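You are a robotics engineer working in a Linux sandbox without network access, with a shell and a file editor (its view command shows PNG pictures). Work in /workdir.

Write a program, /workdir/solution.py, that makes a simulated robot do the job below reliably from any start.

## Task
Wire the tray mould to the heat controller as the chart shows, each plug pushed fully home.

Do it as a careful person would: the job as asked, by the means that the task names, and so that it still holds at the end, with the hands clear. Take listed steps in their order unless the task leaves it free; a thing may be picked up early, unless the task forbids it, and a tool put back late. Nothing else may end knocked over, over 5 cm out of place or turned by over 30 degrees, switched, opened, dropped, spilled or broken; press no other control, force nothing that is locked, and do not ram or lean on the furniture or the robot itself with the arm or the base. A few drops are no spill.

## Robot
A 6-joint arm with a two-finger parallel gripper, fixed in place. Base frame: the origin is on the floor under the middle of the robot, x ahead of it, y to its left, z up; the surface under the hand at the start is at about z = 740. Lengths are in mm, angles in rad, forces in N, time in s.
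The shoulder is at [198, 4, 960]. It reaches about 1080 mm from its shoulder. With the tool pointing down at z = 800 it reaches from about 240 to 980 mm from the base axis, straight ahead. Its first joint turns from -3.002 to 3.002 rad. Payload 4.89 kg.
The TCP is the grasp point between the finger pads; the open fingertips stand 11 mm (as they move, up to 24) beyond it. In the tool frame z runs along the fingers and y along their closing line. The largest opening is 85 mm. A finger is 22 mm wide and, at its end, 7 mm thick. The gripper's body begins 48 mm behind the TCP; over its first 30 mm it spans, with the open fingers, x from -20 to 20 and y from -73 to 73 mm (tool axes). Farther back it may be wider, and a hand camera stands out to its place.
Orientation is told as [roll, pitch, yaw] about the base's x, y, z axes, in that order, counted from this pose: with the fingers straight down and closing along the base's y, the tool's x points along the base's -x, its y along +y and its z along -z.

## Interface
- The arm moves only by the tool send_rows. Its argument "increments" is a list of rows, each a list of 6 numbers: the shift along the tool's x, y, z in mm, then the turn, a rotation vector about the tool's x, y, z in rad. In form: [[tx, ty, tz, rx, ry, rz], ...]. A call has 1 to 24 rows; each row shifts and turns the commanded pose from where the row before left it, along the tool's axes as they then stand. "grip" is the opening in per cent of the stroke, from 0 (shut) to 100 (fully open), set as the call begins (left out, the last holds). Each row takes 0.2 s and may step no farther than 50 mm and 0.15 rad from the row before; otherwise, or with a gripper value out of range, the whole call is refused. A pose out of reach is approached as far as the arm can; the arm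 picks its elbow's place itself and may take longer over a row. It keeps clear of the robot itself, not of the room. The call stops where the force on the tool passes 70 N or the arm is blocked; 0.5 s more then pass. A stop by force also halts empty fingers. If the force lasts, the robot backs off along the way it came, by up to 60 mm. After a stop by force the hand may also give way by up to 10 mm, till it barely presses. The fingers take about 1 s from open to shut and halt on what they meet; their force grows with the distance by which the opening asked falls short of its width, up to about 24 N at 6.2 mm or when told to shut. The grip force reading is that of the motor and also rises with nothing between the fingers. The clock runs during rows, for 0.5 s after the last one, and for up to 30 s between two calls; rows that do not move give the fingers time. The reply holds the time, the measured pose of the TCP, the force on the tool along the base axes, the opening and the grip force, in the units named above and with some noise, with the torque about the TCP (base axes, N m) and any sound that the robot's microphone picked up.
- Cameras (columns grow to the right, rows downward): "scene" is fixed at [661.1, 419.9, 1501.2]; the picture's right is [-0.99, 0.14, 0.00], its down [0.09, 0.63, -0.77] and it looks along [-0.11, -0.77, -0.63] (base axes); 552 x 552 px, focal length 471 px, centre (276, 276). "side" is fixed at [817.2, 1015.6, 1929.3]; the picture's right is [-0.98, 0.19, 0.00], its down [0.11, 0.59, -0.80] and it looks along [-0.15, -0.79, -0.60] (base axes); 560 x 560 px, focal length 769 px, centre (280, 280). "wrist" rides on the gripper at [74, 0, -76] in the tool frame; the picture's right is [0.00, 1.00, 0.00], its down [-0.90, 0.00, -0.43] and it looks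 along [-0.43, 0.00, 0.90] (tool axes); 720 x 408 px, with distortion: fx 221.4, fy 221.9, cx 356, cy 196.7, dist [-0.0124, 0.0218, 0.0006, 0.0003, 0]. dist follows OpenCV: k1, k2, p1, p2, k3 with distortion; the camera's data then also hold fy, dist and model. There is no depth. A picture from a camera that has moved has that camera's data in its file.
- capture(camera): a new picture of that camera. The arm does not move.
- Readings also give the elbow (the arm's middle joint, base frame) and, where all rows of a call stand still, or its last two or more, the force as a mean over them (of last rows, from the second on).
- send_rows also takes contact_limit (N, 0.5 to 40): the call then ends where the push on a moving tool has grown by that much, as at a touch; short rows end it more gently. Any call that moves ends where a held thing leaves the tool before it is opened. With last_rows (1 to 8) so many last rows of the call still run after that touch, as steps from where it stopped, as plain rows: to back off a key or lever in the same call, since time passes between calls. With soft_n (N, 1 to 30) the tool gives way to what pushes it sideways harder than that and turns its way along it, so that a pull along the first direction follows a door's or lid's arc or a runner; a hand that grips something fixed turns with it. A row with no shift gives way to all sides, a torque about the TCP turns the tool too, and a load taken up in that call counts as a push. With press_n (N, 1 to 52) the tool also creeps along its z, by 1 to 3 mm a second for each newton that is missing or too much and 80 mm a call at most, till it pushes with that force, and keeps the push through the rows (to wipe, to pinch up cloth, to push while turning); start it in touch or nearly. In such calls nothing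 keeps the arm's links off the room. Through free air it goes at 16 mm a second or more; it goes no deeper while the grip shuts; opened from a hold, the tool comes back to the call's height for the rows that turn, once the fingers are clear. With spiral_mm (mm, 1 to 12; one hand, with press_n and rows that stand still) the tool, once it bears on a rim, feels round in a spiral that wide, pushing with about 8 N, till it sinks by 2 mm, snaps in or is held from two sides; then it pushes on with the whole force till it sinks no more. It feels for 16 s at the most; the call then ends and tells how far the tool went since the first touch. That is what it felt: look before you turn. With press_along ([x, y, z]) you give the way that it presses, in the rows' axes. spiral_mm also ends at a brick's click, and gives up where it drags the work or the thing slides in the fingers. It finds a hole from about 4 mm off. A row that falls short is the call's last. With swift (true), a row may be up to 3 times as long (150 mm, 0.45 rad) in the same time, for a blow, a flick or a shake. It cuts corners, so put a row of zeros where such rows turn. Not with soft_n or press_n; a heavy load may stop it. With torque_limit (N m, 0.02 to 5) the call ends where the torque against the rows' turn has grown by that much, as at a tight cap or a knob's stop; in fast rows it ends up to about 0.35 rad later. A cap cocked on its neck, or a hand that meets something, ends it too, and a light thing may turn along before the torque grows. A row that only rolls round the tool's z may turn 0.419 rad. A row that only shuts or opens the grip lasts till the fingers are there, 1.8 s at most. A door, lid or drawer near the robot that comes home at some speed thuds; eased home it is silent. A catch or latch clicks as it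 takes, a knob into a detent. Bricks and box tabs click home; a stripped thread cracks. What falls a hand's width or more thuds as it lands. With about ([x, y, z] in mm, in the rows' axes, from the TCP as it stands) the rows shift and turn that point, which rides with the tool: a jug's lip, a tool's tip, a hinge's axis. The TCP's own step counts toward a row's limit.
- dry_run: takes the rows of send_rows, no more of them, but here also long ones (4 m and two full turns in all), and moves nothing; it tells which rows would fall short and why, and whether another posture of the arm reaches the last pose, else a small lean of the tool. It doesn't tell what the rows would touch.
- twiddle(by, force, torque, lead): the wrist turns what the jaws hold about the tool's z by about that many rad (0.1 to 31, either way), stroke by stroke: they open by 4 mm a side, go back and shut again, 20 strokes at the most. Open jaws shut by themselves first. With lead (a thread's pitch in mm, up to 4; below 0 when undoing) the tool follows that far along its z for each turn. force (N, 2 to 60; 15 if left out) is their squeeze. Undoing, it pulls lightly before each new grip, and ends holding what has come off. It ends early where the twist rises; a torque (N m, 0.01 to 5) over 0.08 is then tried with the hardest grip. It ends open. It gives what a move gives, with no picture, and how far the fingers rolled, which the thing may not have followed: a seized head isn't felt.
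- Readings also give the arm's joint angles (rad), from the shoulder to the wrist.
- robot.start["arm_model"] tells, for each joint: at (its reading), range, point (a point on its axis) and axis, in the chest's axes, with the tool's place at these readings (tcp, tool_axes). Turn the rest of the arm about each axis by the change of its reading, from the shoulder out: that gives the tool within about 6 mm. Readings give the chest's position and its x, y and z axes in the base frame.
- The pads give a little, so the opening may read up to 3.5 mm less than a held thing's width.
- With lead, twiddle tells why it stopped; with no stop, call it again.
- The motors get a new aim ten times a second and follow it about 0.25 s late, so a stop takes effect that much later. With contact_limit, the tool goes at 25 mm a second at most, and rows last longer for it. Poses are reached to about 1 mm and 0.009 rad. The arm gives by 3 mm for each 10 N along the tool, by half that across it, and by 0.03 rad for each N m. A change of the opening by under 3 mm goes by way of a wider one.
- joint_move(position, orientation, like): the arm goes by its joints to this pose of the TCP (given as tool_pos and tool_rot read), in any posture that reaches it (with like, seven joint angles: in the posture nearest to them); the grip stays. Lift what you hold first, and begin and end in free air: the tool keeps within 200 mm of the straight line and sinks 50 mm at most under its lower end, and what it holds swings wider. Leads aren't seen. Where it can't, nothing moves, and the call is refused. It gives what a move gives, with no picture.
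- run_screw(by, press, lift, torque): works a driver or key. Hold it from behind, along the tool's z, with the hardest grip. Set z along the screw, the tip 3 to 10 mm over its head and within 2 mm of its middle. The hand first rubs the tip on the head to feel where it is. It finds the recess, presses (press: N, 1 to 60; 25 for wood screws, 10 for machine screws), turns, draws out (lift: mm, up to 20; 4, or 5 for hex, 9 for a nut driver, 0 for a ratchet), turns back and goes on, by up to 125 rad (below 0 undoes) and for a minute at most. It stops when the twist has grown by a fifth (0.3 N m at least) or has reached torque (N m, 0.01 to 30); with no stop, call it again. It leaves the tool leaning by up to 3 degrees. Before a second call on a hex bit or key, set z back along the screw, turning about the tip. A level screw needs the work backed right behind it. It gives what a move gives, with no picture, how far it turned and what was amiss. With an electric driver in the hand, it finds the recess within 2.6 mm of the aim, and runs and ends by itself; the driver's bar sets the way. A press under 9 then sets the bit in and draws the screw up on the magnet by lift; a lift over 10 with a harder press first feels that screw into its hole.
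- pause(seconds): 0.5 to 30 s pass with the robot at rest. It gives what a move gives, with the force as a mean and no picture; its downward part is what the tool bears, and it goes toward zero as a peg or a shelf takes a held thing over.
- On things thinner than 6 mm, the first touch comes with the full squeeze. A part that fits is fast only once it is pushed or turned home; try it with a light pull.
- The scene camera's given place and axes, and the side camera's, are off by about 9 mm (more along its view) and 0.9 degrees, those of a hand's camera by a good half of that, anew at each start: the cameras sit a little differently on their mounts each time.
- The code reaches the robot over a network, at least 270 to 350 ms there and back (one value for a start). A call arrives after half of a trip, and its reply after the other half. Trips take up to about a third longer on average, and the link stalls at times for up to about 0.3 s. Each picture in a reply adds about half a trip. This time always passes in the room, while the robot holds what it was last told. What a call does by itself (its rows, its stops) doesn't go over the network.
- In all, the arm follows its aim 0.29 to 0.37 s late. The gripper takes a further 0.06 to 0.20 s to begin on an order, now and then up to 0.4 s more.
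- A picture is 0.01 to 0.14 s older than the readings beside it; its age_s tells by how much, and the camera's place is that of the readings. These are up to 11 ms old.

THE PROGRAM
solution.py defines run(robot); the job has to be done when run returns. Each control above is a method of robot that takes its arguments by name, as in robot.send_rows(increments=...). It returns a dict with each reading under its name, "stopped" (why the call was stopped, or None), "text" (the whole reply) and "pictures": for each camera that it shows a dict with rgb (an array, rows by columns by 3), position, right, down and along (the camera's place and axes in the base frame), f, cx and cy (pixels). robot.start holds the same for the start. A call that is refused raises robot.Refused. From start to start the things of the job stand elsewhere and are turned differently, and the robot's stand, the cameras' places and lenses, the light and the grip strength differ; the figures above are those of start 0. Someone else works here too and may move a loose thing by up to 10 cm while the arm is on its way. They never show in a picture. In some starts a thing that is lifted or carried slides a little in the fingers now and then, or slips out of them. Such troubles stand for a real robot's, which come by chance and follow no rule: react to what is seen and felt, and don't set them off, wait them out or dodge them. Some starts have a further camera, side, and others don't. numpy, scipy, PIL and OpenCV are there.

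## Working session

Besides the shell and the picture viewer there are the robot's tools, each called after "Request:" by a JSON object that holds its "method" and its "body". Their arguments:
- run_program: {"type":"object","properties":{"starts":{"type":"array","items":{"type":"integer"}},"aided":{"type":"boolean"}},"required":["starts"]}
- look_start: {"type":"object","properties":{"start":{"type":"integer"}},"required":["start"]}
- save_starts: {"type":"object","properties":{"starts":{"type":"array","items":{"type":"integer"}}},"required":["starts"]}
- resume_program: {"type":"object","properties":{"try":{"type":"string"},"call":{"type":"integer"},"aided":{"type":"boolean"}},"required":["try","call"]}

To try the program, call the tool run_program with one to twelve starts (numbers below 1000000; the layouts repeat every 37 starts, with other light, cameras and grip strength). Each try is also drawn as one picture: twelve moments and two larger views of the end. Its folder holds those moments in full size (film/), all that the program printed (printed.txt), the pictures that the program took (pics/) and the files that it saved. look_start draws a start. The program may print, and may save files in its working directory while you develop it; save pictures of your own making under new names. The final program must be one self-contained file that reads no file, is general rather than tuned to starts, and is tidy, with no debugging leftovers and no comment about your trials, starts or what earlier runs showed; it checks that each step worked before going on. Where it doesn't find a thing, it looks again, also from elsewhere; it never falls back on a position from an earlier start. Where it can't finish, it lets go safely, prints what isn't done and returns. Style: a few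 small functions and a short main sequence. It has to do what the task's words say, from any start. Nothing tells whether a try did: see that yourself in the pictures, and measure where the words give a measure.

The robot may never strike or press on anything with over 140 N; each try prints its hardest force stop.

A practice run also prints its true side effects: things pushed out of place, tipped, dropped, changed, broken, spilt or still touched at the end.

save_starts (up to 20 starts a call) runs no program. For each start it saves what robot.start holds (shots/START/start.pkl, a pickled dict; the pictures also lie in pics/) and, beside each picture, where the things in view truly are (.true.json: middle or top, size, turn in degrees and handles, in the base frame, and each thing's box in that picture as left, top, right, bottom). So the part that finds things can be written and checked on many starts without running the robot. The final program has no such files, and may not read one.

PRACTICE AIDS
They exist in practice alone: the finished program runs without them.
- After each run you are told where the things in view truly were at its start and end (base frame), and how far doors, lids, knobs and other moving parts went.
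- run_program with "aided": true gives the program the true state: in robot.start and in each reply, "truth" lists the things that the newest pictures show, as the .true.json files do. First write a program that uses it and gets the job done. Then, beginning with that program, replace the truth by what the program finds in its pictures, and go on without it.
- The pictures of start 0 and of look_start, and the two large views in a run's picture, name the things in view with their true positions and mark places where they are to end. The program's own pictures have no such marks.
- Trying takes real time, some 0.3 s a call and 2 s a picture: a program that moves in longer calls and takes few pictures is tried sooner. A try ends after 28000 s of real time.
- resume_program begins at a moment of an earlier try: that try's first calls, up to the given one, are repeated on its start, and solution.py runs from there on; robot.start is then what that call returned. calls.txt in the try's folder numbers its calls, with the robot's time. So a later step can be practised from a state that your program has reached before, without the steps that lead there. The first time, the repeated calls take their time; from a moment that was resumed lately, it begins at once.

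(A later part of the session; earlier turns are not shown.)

```bash
cd /workdir && cp solution.py solution_hooktest.py && cp solution_023.py solution.py && cat src/*.py
```

```text
"""Wires the tray mould to the heat controller as the chart on the bench shows."""
import itertools
from dataclasses import dataclass, replace
from functools import cached_property

import cv2
import numpy as np
from scipy import ndimage
from scipy.optimize import least_squares
from scipy.spatial.distance import cdist
from scipy.spatial.transform import Rotation

RED, GREEN = 1, -1                     # heater and sensor; the sign of their tint
UP = np.array([0.0, 0.0, 1.0])
FINGERS_DOWN = np.diag([-1.0, 1.0, -1.0])
BENCH_Z = 740.0                        # a first guess; the cameras refine it
BENCH_EDGE = -298.0                    # the bench's front edge, counted from the panels

# A socket panel. Its frame: x into the panel, y to the left, z up, origin amid the sockets.
SOCKET_Y = 44.0 * (2.5 - np.arange(6))
SOCKET_HEIGHT, LABEL_Z, LABEL_SIZE = 42.0, 26.0, (40.5, 19.0)
MOULD_NAMES, MOULD_KINDS = "H1 S1 H2 S2 H3 S3".split(), (RED, GREEN) * 3
CONTROLLER_NAMES, CONTROLLER_KINDS = "HA HB HC SA SB SC".split(), (RED,) * 3 + (GREEN,) * 3
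# Bearing, elevation, tilt and roll of the camera in degrees, and its distance from a panel.
PANEL_LOOKS = ((0, 35, 10, 0, 175), (0, 35, 35, 0, 185), (35, 35, 30, 15, 185), (30, 55, 55, -25, 185),
               (0, 55, 55, 0, 175), (-30, 55, 55, 25, 185), (-35, 35, 30, -15, 185), (0, 30, 20, 0, 250))
# Place and lean of the hand over the bench.
SURVEY_LOOKS = (([-150, 0, 280], 0.05), ([-150, -220, 240], 0.05), ([-150, 220, 240], 0.05),
                ([-60, 0, 330], 0.0), ([-220, 0, 300], 0.3))

# A plug. Its frame: x along the pins, z up, origin amid the body.
PLUG_HALF = {RED: np.array([16.6, 9.0, 9.0]), GREEN: np.array([17.0, 12.5, 6.5])}
PLUG_LENGTH, PLUG_ROUNDING, PIN_TIP, BOOT_END, BOOT_WIDTH = 34.0, 3.0, 30.0, -27.0, 8.3
# How far a fit may shift and turn a plug, by what keeps it in place.
LYING, FREE = (5, 5, 0.1, 0.01, 0.01, 0.2), (5, 5, 3, 0.15, 0.08, 0.2)
HELD, SEATED = (3, 0.5, 2, 0.01, 0.08, 0.01), (5, 1, 0.1, 0.01, 0.01, 0.01)
LEAD_LENGTH, LEAD_RADIUS = 496.0, 2.2
PAIRINGS = np.array([p for p in itertools.permutations(range(6)) if all(p[p[i]] == i != p[i] for i in range(6))])

FINGER_PLAY = 7.0                      # by how much the fingers open wider than what they take
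SEATING_FORCE = 26.0


class Failed(Exception):
    """A step did not work."""


# ---------------------------------------------------------------- geometry

def pose(position=(0, 0, 0), rotation=np.eye(3)):
    matrix = np.eye(4)
    matrix[:3, :3], matrix[:3, 3] = rotation, position
    return matrix


def turn(yaw=0.0, pitch=0.0, roll=0.0):
    return Rotation.from_euler("xyz", [roll, pitch, yaw]).as_matrix()


def nudge(vector):
    """The pose made of a shift and a rotation vector."""
    return pose(vector[:3], cv2.Rodrigues(np.asarray(vector[3:6], float))[0])


def apply(matrix, points):
    return np.asarray(points, float) @ matrix[:3, :3].T + matrix[:3, 3]


def inverse(matrix):
    return np.linalg.inv(matrix)


def heading(matrix):
    return np.arctan2(matrix[1, 0], matrix[0, 0])


def wrap(angle):
    return (angle + np.pi) % (2 * np.pi) - np.pi


def hand(position, yaw=0.0, lean=0.0, roll=0.0):
    """A tool pose with the camera behind the fingers, which lean forward by lean."""
    return pose(position, turn(yaw, -lean, roll) @ FINGERS_DOWN)


def raised(matrix, height):
    return pose(height * UP) @ matrix


def distance(a, b):
    return np.linalg.norm(a[:3, 3] - b[:3, 3])


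def grid(*axes):
    """Points (..., 3) from one value or range for each of x, y and z."""
    return np.squeeze(np.stack(np.meshgrid(*axes, indexing="ij"), -1)).astype(float)


# ---------------------------------------------------------------- pictures

class View:
    """A picture with the place of its camera."""

    def __init__(self, picture, correction=np.eye(4)):
        self.rgb = np.array(picture["rgb"], np.float32)
        self.light = self.rgb.sum(-1)
        bright = self.rgb[self.light >= np.median(self.light)] + 1
        self.rgb /= np.median(bright / bright.mean(1, keepdims=True), 0)
        self.exposure = float(np.median(bright))
        # Above zero for red, below zero for green, near zero for grey, brown and brass.
        self.chroma = self.rgb @ np.float32([1, -1.5, 0.5])
        axes = np.array([picture["right"], picture["down"], picture["along"]], float).T
        self.given = pose(picture["position"], Rotation.from_matrix(axes).as_matrix())
        self.pose = self.given @ correction
        self.focal = np.array([picture["f"], picture.get("fy", picture["f"])], float)
        self.centre = np.array([picture["cx"], picture["cy"]], float) - 0.5
        self.distortion = np.asarray(picture.get("dist", np.zeros(5)), float)

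    @cached_property
    def tint(self):
        return self.chroma / (self.light + 0.5 * self.exposure)

    @cached_property
    def layers(self):
        """For each pixel: how surely it is red, how surely it is green, and its light."""
        return np.dstack([self.colour(RED), self.colour(GREEN), self.light])

    def project(self, points, camera=None):
        local = apply(inverse(self.pose if camera is None else camera), points)
        x, y = np.moveaxis(np.clip(local[..., :2] / np.maximum(local[..., 2:], 1e-3), -4, 4), -1, 0)
        k1, k2, p1, p2, k3 = self.distortion
        r2 = x * x + y * y
        radial = 1 + r2 * (k1 + r2 * (k2 + r2 * k3))
        bent = (x * radial + 2 * p1 * x * y + p2 * (r2 + 2 * x * x),
                y * radial + 2 * p2 * x * y + p1 * (r2 + 2 * y * y))
        return np.stack(bent, -1) * self.focal + self.centre

    def sample(self, image, points):
        """What an image of this view shows at an array of points; zero outside it."""
        pixels = self.project(points).astype(np.float32)
        return cv2.remap(image, pixels.reshape(len(pixels), -1, 2), None,
                         cv2.INTER_LINEAR).reshape(pixels.shape[:-1] + image.shape[2:])

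    def probe(self, kind, points):
        """At the points: how surely they have that kind's colour, how surely the other's, and their light."""
        red, green, light = np.moveaxis(self.sample(self.layers, points), -1, 0)
        return (red, green, light) if kind == RED else (green, red, light)

    def colour(self, kind):
        """From 0 to 1, how surely each pixel has the colour of that kind of lead."""
        return np.clip((kind * self.tint - 0.04) / 0.08, 0, 1)


def peak(scores):
    """The best score and its place from the middle of the array, finer than a cell."""
    at = np.array(np.unravel_index(np.argmax(scores), scores.shape))
    place = at - (np.array(scores.shape) - 1) / 2
    if (at == 0).any() or (at == np.array(scores.shape) - 1).any():
        return 0.0, place
    for axis, step in enumerate(np.eye(2, dtype=int)):
        low, mid, high = scores[tuple(at - step)], scores[tuple(at)], scores[tuple(at + step)]
        place[axis] += 0.5 * (low - high) / min(low - 2 * mid + high, -1e-9)
    return float(scores[tuple(at)]), place


def match(image, template):
    return peak(cv2.matchTemplate(image.astype(np.float32), template.astype(np.float32),
                                  cv2.TM_CCOEFF_NORMED))


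# ---------------------------------------------------------------- the arm

class Arm:
    """Moves the tool between poses given in the base frame."""

    def __init__(self, robot):
        self.robot, self.reading = robot, robot.start
        self.model = robot.start["arm_model"]
        self.chest = pose(robot.start["chest position"], np.array(robot.start["chest axes"]).T)
        self.aim, self.sounds = self.pose, ""
        self.correction = np.eye(4)    # from the hand camera's given place to its true one

    @property
    def pose(self):
        roll, pitch, yaw = self.reading["tool_rot"]
        return pose(self.reading["tool_pos"], turn(yaw, pitch, roll) @ FINGERS_DOWN)

    @property
    def force(self):
        return np.array(self.reading.get("mean force", self.reading["force"]))

    def send(self, rows, opening=None, **options):
        if opening is not None:
            options["grip"] = float(np.clip(opening / 0.85, 0, 100))
        try:
            self.reading = self.robot.send_rows(increments=np.array(rows, float).tolist(), **options)
        except self.robot.Refused as refusal:
            raise Failed(f"a move was refused ({refusal})") from refusal
        self.sounds += str(self.reading.get("heard", ""))
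        for row in rows:
            self.aim = self.aim @ nudge(row)
        cut_short = self.reading["stopped"] or "out of reach" in self.reading["text"]
        if cut_short or "press_n" in options:
            self.aim = self.pose
        return not cut_short

    def move(self, *targets, step=45.0, rest=0, **options):
        """Goes on straight lines through those of the poses that it can reach; false if it didn't arrive."""
        rows, here = [], self.aim
        for target in targets:
            shift = target[:3, 3] - here[:3, 3]
            twist = Rotation.from_matrix(here[:3, :3].T @ target[:3, :3]).as_rotvec()
            count = int(max(np.linalg.norm(shift) / step, np.linalg.norm(twist) / 0.13)) + 1
            for _ in range(count):
                rows.append(np.r_[here[:3, :3].T @ shift, twist] / count)
                here = here @ nudge(rows[-1])
        rows += [np.zeros(6)] * rest
        if all(self.send(rows[i:i + 24], **options) for i in range(0, len(rows), 24)):
            return True
        go_on = len(targets) > 1 and not self.reading["stopped"]
        return go_on and self.move(*targets[1:], step=step, rest=rest, **options)

    def settle(self, target):
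        """Trims the aim until the fingertips are where the target puts them."""
        for _ in range(4):
            error = apply(target, [0, 0, 20]) - apply(self.pose, [0, 0, 20])
            if np.linalg.norm(error) < 0.6:
                break
            self.move(pose(0.75 * error) @ self.aim, rest=1)

    def look(self, camera="wrist"):
        picture = self.robot.capture(camera=camera)["pictures"][camera]
        return View(picture, self.correction if camera == "wrist" else np.eye(4))

    def look_from(self, *targets, **options):
        self.move(*targets, rest=2, **options)
        self.aim = pose(self.pose[:3, 3], self.aim[:3, :3])
        return self.look()

    def reaches(self, target):
        """Whether the arm gets there without winding up its wrist or stretching its elbow."""
        if Rotation.from_matrix(self.aim[:3, :3].T @ target[:3, :3]).magnitude() > 2.3:
            return False
        angles = self.joints_for(target)
        return angles is not None and angles[3] > 0.3

    def joints_for(self, target):
        """Joint angles for a tool pose in the present posture, or None if it is out of reach."""
        model, goal = self.model, inverse(self.chest) @ target
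        low, high = np.array(model["range"]).T
        angles = np.array(self.reading["joint angles"], float)
        for _ in range(60):
            chain, joints = np.eye(4), []
            for point, axis, change in zip(model["point"], model["axis"], angles - model["at"]):
                joints.append((apply(chain, point), chain[:3, :3] @ axis))
                chain = chain @ nudge(np.r_[point, np.multiply(axis, change)]) @ pose(np.negative(point))
            tool = chain @ pose(model["tcp"], np.array(model["tool_axes"]).T)
            error = np.r_[(goal[:3, 3] - tool[:3, 3]) / 400,
                          Rotation.from_matrix(goal[:3, :3] @ tool[:3, :3].T).as_rotvec()]
            if np.linalg.norm(error) < 2e-3:
                return angles
            jacobian = np.array([np.r_[np.cross(axis, tool[:3, 3] - point) / 400, axis]
                                 for point, axis in joints])
            change = np.linalg.solve(jacobian @ jacobian.T + 1e-3 * np.eye(len(angles)), jacobian @ error)
            angles = np.clip(angles + change * min(1, 0.35 / np.abs(change).max()), low, high)
        return None


# ---------------------------------------------------------------- the socket panels

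def spot_panels(view, span=1150, cell=6.0):
    """Rough frames of both panels from their rows of red and green labels, and a score."""
    steps = np.arange(-span, span, cell)
    flat = grid(steps, steps, LABEL_Z)
    best = (0.0, None)
    for yaw in np.radians(np.arange(-180, 180, 3)):
        frame = pose([0, 0, BENCH_Z + SOCKET_HEIGHT], turn(yaw))
        beyond = max(apply(inverse(frame), view.pose[:3, 3])[0], inverse(frame)[0, 3] + 350)
        points = flat[steps > beyond]
        if len(points) < 2:
            continue
        strip = cv2.blur(view.sample(view.tint, apply(frame, points)), (int(30 / cell) | 1, 1))
        maps = []
        for kinds in (MOULD_KINDS, CONTROLLER_KINDS):
            labels = [np.clip(kind * np.roll(strip, -int(np.floor(y / cell)), 1), -0.1, 0.12)
                      for kind, y in zip(kinds, SOCKET_Y)]
            maps.append(np.min(labels, 0) + np.mean(labels, 0))
        near = (int(60 / cell) | 1, int(120 / cell) | 1)
        beside = np.roll(ndimage.maximum_filter(maps[1], near), int(310 / cell), 1)
        both = np.minimum(maps[0], beside) + 0.25 * (maps[0] + beside)
        at = np.unravel_index(np.argmax(both), both.shape)
        if both[at] > best[0]:
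            close = np.abs(points - points[at] - [0, -310, 0]).max(-1) < 70
            other = np.unravel_index(np.argmax(np.where(close, maps[1], -1)), both.shape)
            best = (both[at], [frame @ pose(points[i] * [1, 1, 0] - [0, cell / 2, 0]) for i in (at, other)])
    return best


def face_points(y, z, half_width, half_height, cell):
    """A patch of a panel's face as it is seen from the front."""
    across, down = (cell * np.arange(-round(h / cell), round(h / cell) + 1) for h in (half_width, half_height))
    return grid(0, y - across, z - down).transpose(1, 0, 2)


def label_pattern(points, kinds):
    rows = np.abs(points[..., 2] - LABEL_Z) < LABEL_SIZE[1] / 2
    return sum(kind * (np.abs(points[..., 1] - y) < LABEL_SIZE[0] / 2) for kind, y in zip(kinds, SOCKET_Y)) * rows


def ring_pattern(points, kind):
    radius, holes = (5.5, [0.0]) if kind == RED else (3.3, [-5.6, 5.6])
    return sum(np.exp(-((np.hypot(points[..., 1] - y, points[..., 2]) - radius) / 1.0) ** 2) for y in holes)


def find_labels(view, frame, kinds, reach):
    """The labels in a view, as pairs of a point on the panel and its pixel."""
    strip = view.sample(view.chroma, apply(frame, face_points(0, LABEL_Z, 136 + reach, 14 + reach, 1)))
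    score, (down, right) = match(strip, label_pattern(face_points(0, LABEL_Z, 136, 14, 1), kinds))
    found = []
    for y in (SOCKET_Y[1:] + SOCKET_Y[:-1]) / 2 if score > 0.4 else []:
        patch = view.sample(view.chroma, apply(frame, face_points(y - right, LABEL_Z - down, 46 + 14, 14 + 10, 1)))
        score, (dz, dy) = match(patch, label_pattern(face_points(y, LABEL_Z, 46, 14, 1), kinds))
        if score > 0.55:
            found.append(([0, y, LABEL_Z], view.project(apply(frame, [0, y - right - dy, LABEL_Z - down - dz]))))
< truncated lines 325-987 >
...       raise Failed("a plug is no longer where it was")
    frame = seen.frame
    if bench.local(frame)[2, 3] < plug.half[2] + 1.5:
        frame = pose([*frame[:2, 3], bench.frame[2, 3] + plug.half[2]], turn(heading(frame)))
    target = frame @ grip.tool
    arm.move(target @ pose([0, 0, -20]) @ inverse(arm.pose) @ arm.aim, rest=1, opening=grip.width + FINGER_PLAY)
    arm.settle(target @ pose([0, 0, -20]))
    arm.move(arm.aim @ pose([0, 0, 20]), step=5, rest=1, contact_limit=8)
    note('down', vec(inverse(target) @ arm.pose), arm.reading['force']) #DBG
    if (inverse(target) @ arm.pose)[2, 3] > -3:
        arm.move(opening=0, rest=2)
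        note('shut', arm.reading['gripper_width'], arm.reading['force']) #DBG
    if not -3 < arm.reading["gripper_width"] - grip.width < 1.6:
        tips = grid(0, np.array([-1, 1]) * (grip.width / 2 + FINGER_PLAY), fingertip(grip.width))
        bench.bumps.append(apply(arm.pose, tips))
        raise Failed("something is in the fingers' way")
    held = inverse(grip.tool)
    held[[0, 2], 3] = (inverse(arm.pose) @ frame)[[0, 2], 3]
    arm.look(); keep('shut', replace(plug, frame=arm.pose @ held, socket=None)) #DBG
    return held


def check_hold(arm, grip):
    if abs(arm.reading["gripper_width"] - grip.width) > 3.5:
        raise Failed("a plug slipped from the fingers")


def release(arm, bench):
    arm.move(opening=min(arm.reading["gripper_width"], 34) + FINGER_PLAY, rest=2)
    back = arm.aim @ pose([0, 0, -30])
    arm.move(back, clear_height(bench, back), step=20)


def lay_down(arm, target, lift):
    """Carries what is held over to the tool pose target, lift above it, and lowers it till it touches."""
    over = raised(target, lift)
    if arm.move(raised(arm.aim, max(over[2, 3] - arm.aim[2, 3], 12)), over, raised(target, 14), step=15, rest=1):
        arm.move(raised(arm.aim, target[2, 3] + 0.5 - arm.pose[2, 3]), step=4, rest=1, contact_limit=6)


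def haul_in(arm, bench):
    """If a plug hangs over the bench's front edge, lifts it back by its lead and lays that along the bench."""
    view = arm.look_from(bench.frame @ hand([BENCH_EDGE + 70, 0, 280]), opening=22)
    keep('edge') #DBG
    for place, yaw in itertools.islice(overhangs(view, bench), 1):
        note('HAUL', place, yaw) #DBG
        tool = bench.frame @ hand(place + fingertip(0) * UP, yaw)
        laid = bench.frame @ hand(place + [100, 0, fingertip(0) + 6], np.copysign(np.pi / 2, yaw))
        arm.move(clear_height(bench, tool), raised(tool, 20), rest=2)
        arm.settle(raised(tool, 20))
        arm.move(raised(arm.aim, -21.5), step=4, rest=1, contact_limit=6)
        arm.move(opening=0, rest=2)
        note('pinched', arm.reading['gripper_width'], bench.local(arm.pose)[:3, 3], arm.force) #DBG
        if 0.5 < arm.reading["gripper_width"] < BOOT_WIDTH + 3:
            lay_down(arm, laid, 150)
            note('laid', arm.reading['gripper_width'], bench.local(arm.pose)[:3, 3], arm.force) #DBG


def push_home(arm, socket, held):
    """Pushes the held plug till it snaps in, bears hard or the fingers slide. True if it is home."""
    ahead, snapped = socket.frame[:3, 0], False
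    for _ in range(14):
        force = -ahead @ arm.force
        sunk = (inverse(socket.frame) @ arm.pose @ held)[0, 3]
        note('  push', sunk, force) #DBG
        if snapped or force > SEATING_FORCE + (8 if sunk < -0.5 else 0) or sunk > 5:
            break
        snapped = "snap" in arm.sounds
        arm.move(pose(ahead * np.clip((SEATING_FORCE - force) / 3, 2, 6)) @ arm.aim, step=2, rest=2)
    home = sunk > -3 and (snapped or force > SEATING_FORCE)
    for _ in range(3):
        force = -ahead @ arm.force
        if force > 6:
            arm.move(pose(-ahead * (force - 2) / 3.2) @ arm.aim, step=3, rest=2)
    note('  eased', vec(inverse(socket.frame) @ arm.pose @ held), socket.frame[:3, :3].T @ arm.force) #DBG
    return home


def insert(arm, socket, plug, grip, held):
    """Brings the held plug before the socket, checks how it sits in the fingers and pushes it home."""
    ahead = socket.frame[:3, 0]
    for attempt in range(2):
        view = arm.look_from(socket.frame @ pose([-48, 0, 0]) @ inverse(held), step=20)
        check_hold(arm, grip)
        seen = fit_plug([view], replace(plug, frame=arm.pose @ held), HELD, (8, 5, 3, 2))
        slid = inverse(arm.pose @ held) @ seen.frame
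        keep('held', replace(plug, frame=arm.pose @ held, socket=None)) #DBG
        note('held', vec(slid), seen.score, 'true', true_offset(arm.pose @ held)) #DBG
        if socket.tries < 8 and (distance(slid, pose()) > 5 or seen.score < 0.7):
            raise Failed("a plug slid in the fingers")
        if distance(slid, pose()) > 4 or attempt:
            held = held @ slid
        before = socket.frame @ pose([plug.half[0] - PIN_TIP - 4, 0, 0]) @ inverse(held)
        arm.move(before @ inverse(arm.pose) @ arm.aim, step=12, rest=1)
        arm.settle(before)
        arm.sounds = ""
        arm.move(pose(10 * ahead) @ arm.aim, step=2, rest=2)
        check_hold(arm, grip)
        note('enter', vec(inverse(socket.frame) @ arm.pose @ held), socket.frame[:3, :3].T @ arm.force) #DBG
        entered = -ahead @ arm.force < 10
        if not entered:
            arm.move(pose(-5 * ahead) @ arm.aim)
            arm.send([np.zeros(6)] * 3, press_n=15, spiral_mm=6, press_along=(ahead @ arm.aim[:3, :3]).tolist())
            arm.move(rest=2)
            note('spiral', vec(inverse(socket.frame) @ arm.pose @ held)) #DBG
        home = push_home(arm, socket, held)
        if home or (entered and (inverse(socket.frame) @ arm.pose @ held)[0, 3] > -2):
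            return home
    raise Failed(f"the plug would not go into {socket.name}")


def check_seat(arm, bench, socket):
    """Looks down on the plug in the socket and pushes it in from behind if it stands proud or askew."""
    for _ in range(3):
        view = arm.look_from(socket.frame @ hand([10, 0, 85], 0, 0.15), opening=85)
        plug = fit_plug([view], Plug(socket.kind, socket.frame, socket=socket, close_view=view), SEATED, (9, 5, 3, 2))
        keep('seat', replace(plug, socket=None)) #DBG
        note('seat', socket.name, vec(inverse(socket.frame) @ plug.frame)[:2], plug.score, 'true', true_offset(socket.frame)) #DBG
        if plug.score < 0.3:
            break
        sunk, aside = (inverse(socket.frame) @ plug.frame)[:2, 3]
        if sunk > -0.45 and abs(aside) < 0.8:
            return
        note('RESEAT') #DBG
        held = take(arm, bench, plug, boot_grip(plug))
        arm.sounds = ""
        home = push_home(arm, socket, held @ pose([-2, 0, 0]))
        release(arm, bench)
        if home:
            return
    raise Failed(f"the plug in {socket.name} is not home")


# ---------------------------------------------------------------- the job

def others(leads, plug):
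    return [other for some in leads.values() for other in some.plugs if other is not plug]


def cramped(bench, plug):
    """Whether the plug lies too near a panel to be taken by its sides."""
    return room(plug.frame, side_grip(plug), bench.faces) < 0


def cut_off(bench, plug, socket):
    """Whether the hand could no longer get at the plug once the socket is filled."""
    return under_lead(bench, plug.frame, socket, 100 if cramped(bench, plug) else 55)


def choose_plug(bench, leads, socket):
    """The far end of the partner's lead, or else the handiest end of an unused lead."""
    own, side = leads[socket.kind], np.sign(bench.local(socket.frame)[1, 3])
    if socket.partner.filled: #DBG
        note('MARGIN', own.other_end(next(plug for plug in own.plugs if plug.socket is socket.partner))[1]) #DBG
    wanted = socket.partner if socket.partner.filled else None

    def handiness(plug):
        x, y = bench.local(plug.frame)[:2, 3]
        space = room(plug.frame, side_grip(plug), obstacles(bench, others(leads, plug)))
        free = space > 2 and not any(within(other.lead, plug).any() for other in others(leads, plug))
        uppermost = not any(lies_on(other, plug, 130) for other in others(leads, plug)
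                            if distance(other.frame, plug.frame) < 300)
        return (side * y > side * bench.local(own.other_end(plug)[0].frame)[1, 3],
                cut_off(bench, plug, socket), free, uppermost, -x)

    plugs = [plug for plug in own.plugs if not plug.socket and own.other_end(plug)[0].socket is wanted]
    if not plugs:
        raise Failed(f"no plug for {socket.name} was found")
    return max(plugs, key=handiness)


def stranded(bench, leads, plug, socket):
    """The other loose plugs that the hand could no longer get at once this one is in the socket."""
    far_end = leads[plug.kind].other_end(plug)[0]
    for other in sorted(others(leads, plug), key=lambda other: bench.local(other.frame)[0, 3]):
        if not other.socket and (cut_off(bench, other, socket) or (other is far_end and cramped(bench, other))):
            yield other


def in_danger(arm, bench, leads, plug):
    """The other plugs that this one's lead would carry off, or that may be pushed over the bench's edge."""
    far_end = leads[plug.kind].other_end(plug)[0]
    for other in others(leads, plug):
        x = bench.local(other.frame)[0, 3]
        if other is far_end:
            margin = 55 if x < bench.local(plug.frame)[0, 3] - 60 else 21
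        elif lies_on(other, plug):
            look_closely(arm, bench, other)
            margin = 21 if covered(other) else np.inf
        else:
            margin = 105 if lies_on(other, plug, 130) or swept_by(bench, other, plug) else 21
        if x - BENCH_EDGE < margin:
            note('EDGE', x, margin) #DBG
            yield other


def move_clear(arm, bench, leads, plug, socket, least):
    """Lays a plug where it can be taken by its sides later. False if there is no way to."""
    own, neighbours = leads[plug.kind], others(leads, plug)
    points = obstacles(bench, neighbours)
    look_closely(arm, bench, plug)
    grips = [grip for grip in side_grips(plug) + end_grips() + [boot_grip(plug)]
             if first_grip(arm, [grip], [plug.frame], points, least)]
    for place in free_places(bench, plug, own.other_end(plug)[0], neighbours, socket)[:45] if grips else []:
        grip = first_grip(arm, grips, [place], points, least)
        if grip:
            note('MOVE from', bench.local(plug.frame)[:2, 3], 'to', bench.local(place)[:2, 3], 'width', grip.width, 'least', least) #DBG
            own.handled = own.plugs.index(plug)
            held = take(arm, bench, plug, grip)
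            lay_down(arm, place @ inverse(held), 24)
            check_hold(arm, grip)
            plug.frame = place
            return True
    return False


def plug_in(arm, bench, leads, plug, socket, least):
    """Takes the plug by its sides and pushes it into the socket. False if there is no room to."""
    grip = first_grip(arm, side_grips(plug), [plug.frame, socket.frame @ pose([-3, 0, 0])],
                      obstacles(bench, others(leads, plug)), least)
    if not grip:
        return False
    note('PLUG', socket.name, least) #DBG
    leads[plug.kind].handled = leads[plug.kind].plugs.index(plug)
    held = take(arm, bench, plug, grip)
    taken = arm.pose
    try:
        arm.move(raised(arm.aim, 70), socket.frame @ pose([-65, 0, 35]) @ inverse(held), step=25)
        check_hold(arm, grip)
        home = insert(arm, socket, plug, grip, held)
    except Failed:
        if arm.reading["gripper_width"] > 3:
            arm.move(pose(-40 * socket.frame[:3, 0]) @ arm.aim, step=10)
            lay_down(arm, taken, 70)
        raise
    plug.frame, plug.socket, socket.filled = socket.frame, socket, True
    if not home:
        release(arm, bench)
        check_seat(arm, bench, socket)
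    return True


def advance(arm, bench, leads, socket):
    """One step toward filling the socket: moves a badly placed plug, or else plugs the socket."""
    wanted = choose_plug(bench, leads, socket)
    sure = leads[socket.kind].other_end(wanted)[1] > 5 or socket.tries > 3
    if not sure: note('UNSURE', leads[socket.kind].other_end(wanted)[1]) #DBG

    def move_one(plugs, least):
        return any(move_clear(arm, bench, leads, plug, None if plug is wanted else socket, least) for plug in plugs)

    badly_placed = [*in_danger(arm, bench, leads, wanted), *stranded(bench, leads, wanted, socket)]
    for plug in [*badly_placed, wanted] if socket.tries < 6 else [wanted]:
        look_closely(arm, bench, plug)
        loose = sorted((other for other in others(leads, plug) if not other.socket),
                       key=lambda other: distance(other.frame, plug.frame))
        on_top = [other for other in loose if within(np.r_[other.lead, [other.frame[:3, 3]]], plug).any()]
        beside = [other for other in loose if distance(other.frame, plug.frame) < 65]
        if covered(plug): note('COVERED', len(on_top)) #DBG
        if socket.tries < 9 and covered(plug) and move_one(on_top, 0):
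            return
        for least in (1, -1.5, -5) if plug is wanted else (1, -1.5):
            if plug is wanted and (sure or least < 0) and plug_in(arm, bench, leads, plug, socket, least):
                return
            if move_one([plug, *beside], least):
                return
    raise Failed(f"there is no room to take the plug for {socket.name}")


def wire(arm, bench):
    """Fills the sockets from the middle outward, so that no lead has to go round another."""
    leads, failures = {RED: Leads(), GREEN: Leads()}, 0
    trouble = "the plugs would not stay where they were put"
    while failures < 8 and max(socket.tries for socket in bench.sockets) < 20:
        try:
            if not survey(arm, bench, leads):
                haul_in(arm, bench)
                raise Failed("not all plugs are to be seen")
            socket = next((socket for socket in bench.sockets if not socket.filled), None)
            if not socket:
                for filled in bench.controller[::-1] + bench.mould[::-1]:
                    check_seat(arm, bench, filled)
                return
            note('=====', socket.name) #DBG
            socket.tries += 1
            advance(arm, bench, leads, socket)
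            bench.bumps, failures = [], 0
        except Failed as failure:
            note('FAILED', failure) #DBG
            print(f"Looking again, since {failure}.")
            trouble, failures = str(failure), failures + 1
        finally:
            release(arm, bench)
    empty = ", ".join(socket.name for socket in bench.sockets if not socket.filled)
    raise Failed(f"{trouble}; sockets still empty: {empty or 'none'}")


def run(robot):
    arm = Arm(robot)
    try:
        bench, labels = find_bench(arm)
        find_wiring(arm, bench, labels)
        wire(arm, bench)
        print("All six leads are wired as the chart shows.")
    except Failed as failure:
        print(f"The wiring is not done: {failure}.")
```

```bash
cd /workdir && for d in runs/024_*; do echo == $d; ls $d | head -20 | tr '\n' ' '; echo; grep -n -E "TIPPED|HAUL|pinched|laid|not all|Not done|not done" $d/out.txt $d/printed.txt 2>/dev/null | cut -c1-220 | head -14; done
```

```text
== runs/024_start223
calls.txt film film.png log.pkl out.txt pics printed.txt solution.py 
runs/024_start223/out.txt:30:[77 152] TIPPED 1 188.98 80
runs/024_start223/out.txt:32:[91 180] HAUL [-282.2  -38.8    2.2] 0.49
runs/024_start223/out.txt:33:[95 189] pinched 3.7 [-282.9  -38.5   24. ] [-0.1 -0.1  0.2]
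runs/024_start223/out.txt:34:[98 199] laid 3.7 [-183.4  -39.5   32.9] [ 0.4 -0.6 -0.2]
runs/024_start223/out.txt:35:[98 199] FAILED not all plugs are to be seen
runs/024_start223/out.txt:36:[112 226] FAILED not all plugs are to be seen
runs/024_start223/out.txt:37:[126 251] FAILED not all plugs are to be seen
runs/024_start223/out.txt:38:[140 275] FAILED not all plugs are to be seen
runs/024_start223/out.txt:39:[154 300] FAILED not all plugs are to be seen
runs/024_start223/out.txt:40:[168 325] FAILED not all plugs are to be seen
runs/024_start223/out.txt:41:[182 350] FAILED not all plugs are to be seen
runs/024_start223/out.txt:42:[196 374] FAILED not all plugs are to be seen
runs/024_start223/printed.txt:1:Looking again, since not all plugs are to be seen.
runs/024_start223/printed.txt:2:Looking again, since not all plugs are to be seen.
== runs/024_start224
calls.txt film film.png log.pkl out.txt pics printed.txt solution.py 
runs/024_start224/out.txt:46:[122 220] TIPPED -1 -274.69 35
runs/024_start224/out.txt:47:[136 246] HAUL [-282.2   71.7    2.2] -1.43
runs/024_start224/out.txt:48:[140 255] pinched 0.2 [-281.9   71.8   24.3] [-0.1 -0.2 -0.1]
runs/024_start224/out.txt:49:[140 255] FAILED not all plugs are to be seen
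runs/024_start224/out.txt:50:[154 281] HAUL [-282.2   66.     2.2] -1.42
runs/024_start224/out.txt:51:[161 294] pinched 0.0 [-282.2   66.4   24.3] [0.1 0.1 0.1]
runs/024_start224/out.txt:52:[161 294] FAILED not all plugs are to be seen
runs/024_start224/out.txt:53:[175 319] HAUL [-282.2   71.7    2.2] -1.43
runs/024_start224/out.txt:54:[182 333] pinched 0.0 [-281.6   71.8   24.7] [ 0.1 -0.3 -0.2]
runs/024_start224/out.txt:55:[182 333] FAILED not all plugs are to be seen
runs/024_start224/out.txt:56:[196 358] HAUL [-282.2   65.6    2.2] -1.42
runs/024_start224/out.txt:57:[203 371] pinched 0.0 [-281.7   64.7   23.9] [-0.1  0.  -0.1]
runs/024_start224/out.txt:58:[203 371] FAILED not all plugs are to be seen
runs/024_start224/out.txt:59:[217 396] HAUL [-282.2   68.     2.2] -1.42
== runs/024_start225
calls.txt film film.png log.pkl out.txt pics printed.txt solution.py 
runs/024_start225/out.txt:14:[52 94] TIPPED 1 264.43 50
runs/024_start225/out.txt:16:[66 121] FAILED not all plugs are to be seen
runs/024_start225/out.txt:17:[80 146] FAILED not all plugs are to be seen
runs/024_start225/out.txt:18:[94 169] FAILED not all plugs are to be seen
runs/024_start225/out.txt:19:[108 193] FAILED not all plugs are to be seen
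runs/024_start225/out.txt:20:[122 217] FAILED not all plugs are to be seen
runs/024_start225/out.txt:21:[136 240] FAILED not all plugs are to be seen
runs/024_start225/out.txt:22:[150 263] FAILED not all plugs are to be seen
runs/024_start225/out.txt:23:[164 286] FAILED not all plugs are to be seen
runs/024_start225/printed.txt:1:Looking again, since not all plugs are to be seen.
runs/024_start225/printed.txt:2:Looking again, since not all plugs are to be seen.
runs/024_start225/printed.txt:3:Looking again, since not all plugs are to be seen.
runs/024_start225/printed.txt:4:Looking again, since not all plugs are to be seen.
runs/024_start225/printed.txt:5:Looking again, since not all plugs are to be seen.
== runs/024_start226
calls.txt film film.png log.pkl out.txt pics printed.txt solution.py 
runs/024_start226/out.txt:30:[75 140] TIPPED 1 -325.99 65
runs/024_start226/out.txt:32:[89 167] FAILED not all plugs are to be seen
runs/024_start226/out.txt:33:[103 191] FAILED not all plugs are to be seen
runs/024_start226/out.txt:34:[117 215] FAILED not all plugs are to be seen
runs/024_start226/out.txt:35:[131 239] FAILED not all plugs are to be seen
runs/024_start226/out.txt:36:[145 263] FAILED not all plugs are to be seen
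runs/024_start226/out.txt:37:[159 287] FAILED not all plugs are to be seen
runs/024_start226/out.txt:38:[173 310] FAILED not all plugs are to be seen
runs/024_start226/out.txt:39:[187 334] FAILED not all plugs are to be seen
runs/024_start226/printed.txt:1:Looking again, since not all plugs are to be seen.
runs/024_start226/printed.txt:2:Looking again, since not all plugs are to be seen.
runs/024_start226/printed.txt:3:Looking again, since not all plugs are to be seen.
runs/024_start226/printed.txt:4:Looking again, since not all plugs are to be seen.
runs/024_start226/printed.txt:5:Looking again, since not all plugs are to be seen.
== runs/024_start229
calls.txt film film.png log.pkl out.txt pics printed.txt solution.py 
runs/024_start229/out.txt:30:[75 136] TIPPED 1 146.49 50
runs/024_start229/out.txt:32:[89 163] FAILED not all plugs are to be seen
runs/024_start229/out.txt:33:[103 187] FAILED not all plugs are to be seen
runs/024_start229/out.txt:34:[117 210] FAILED not all plugs are to be seen
runs/024_start229/out.txt:35:[131 234] FAILED not all plugs are to be seen
runs/024_start229/out.txt:36:[145 256] FAILED not all plugs are to be seen
runs/024_start229/out.txt:37:[159 280] FAILED not all plugs are to be seen
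runs/024_start229/out.txt:38:[173 303] FAILED not all plugs are to be seen
runs/024_start229/out.txt:39:[187 326] FAILED not all plugs are to be seen
runs/024_start229/printed.txt:1:Looking again, since not all plugs are to be seen.
runs/024_start229/printed.txt:2:Looking again, since not all plugs are to be seen.
runs/024_start229/printed.txt:3:Looking again, since not all plugs are to be seen.
runs/024_start229/printed.txt:4:Looking again, since not all plugs are to be seen.
runs/024_start229/printed.txt:5:Looking again, since not all plugs are to be seen.
== runs/024_start230
calls.txt film film.png log.pkl out.txt pics printed.txt solution.py 
runs/024_start230/out.txt:46:[98 189] TIPPED 1 -279.25 65
runs/024_start230/out.txt:47:[112 216] HAUL [-282.2  -17.4    2.2] 0.33
runs/024_start230/out.txt:48:[116 225] pinched 3.9 [-281.4  -17.5   26.7] [ 1.3 -1.1  5. ]
runs/024_start230/out.txt:49:[119 235] laid 3.9 [-183.2  -16.5   32.3] [ 1.1 -1.5  0.4]
runs/024_start230/out.txt:50:[119 235] FAILED not all plugs are to be seen
runs/024_start230/out.txt:51:[133 262] HAUL [-282.2   21.6    2.2] 0.72
runs/024_start230/out.txt:52:[136 270] pinched 4.1 [-282.7   22.4   24.7] [-0.   0.1  0.5]
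runs/024_start230/out.txt:53:[139 280] laid 3.4 [-182.8   22.    33. ] [-0.1 -1.2  0.6]
runs/024_start230/out.txt:54:[139 280] FAILED not all plugs are to be seen
runs/024_start230/out.txt:55:[153 307] HAUL [-282.2   58.8    2.2] 0.75
runs/024_start230/out.txt:57:[158 318] pinched 4.1 [-282.1   59.1   27.5] [-0.5 -0.1  0.8]
runs/024_start230/out.txt:58:[161 328] laid 4.1 [-181.9   58.9   32.1] [-0.5 -0.4  0.1]
runs/024_start230/out.txt:59:[161 328] FAILED not all plugs are to be seen
runs/024_start230/out.txt:62:[175 354] HAUL [-282.2   66.6    2.2] -0.4
```

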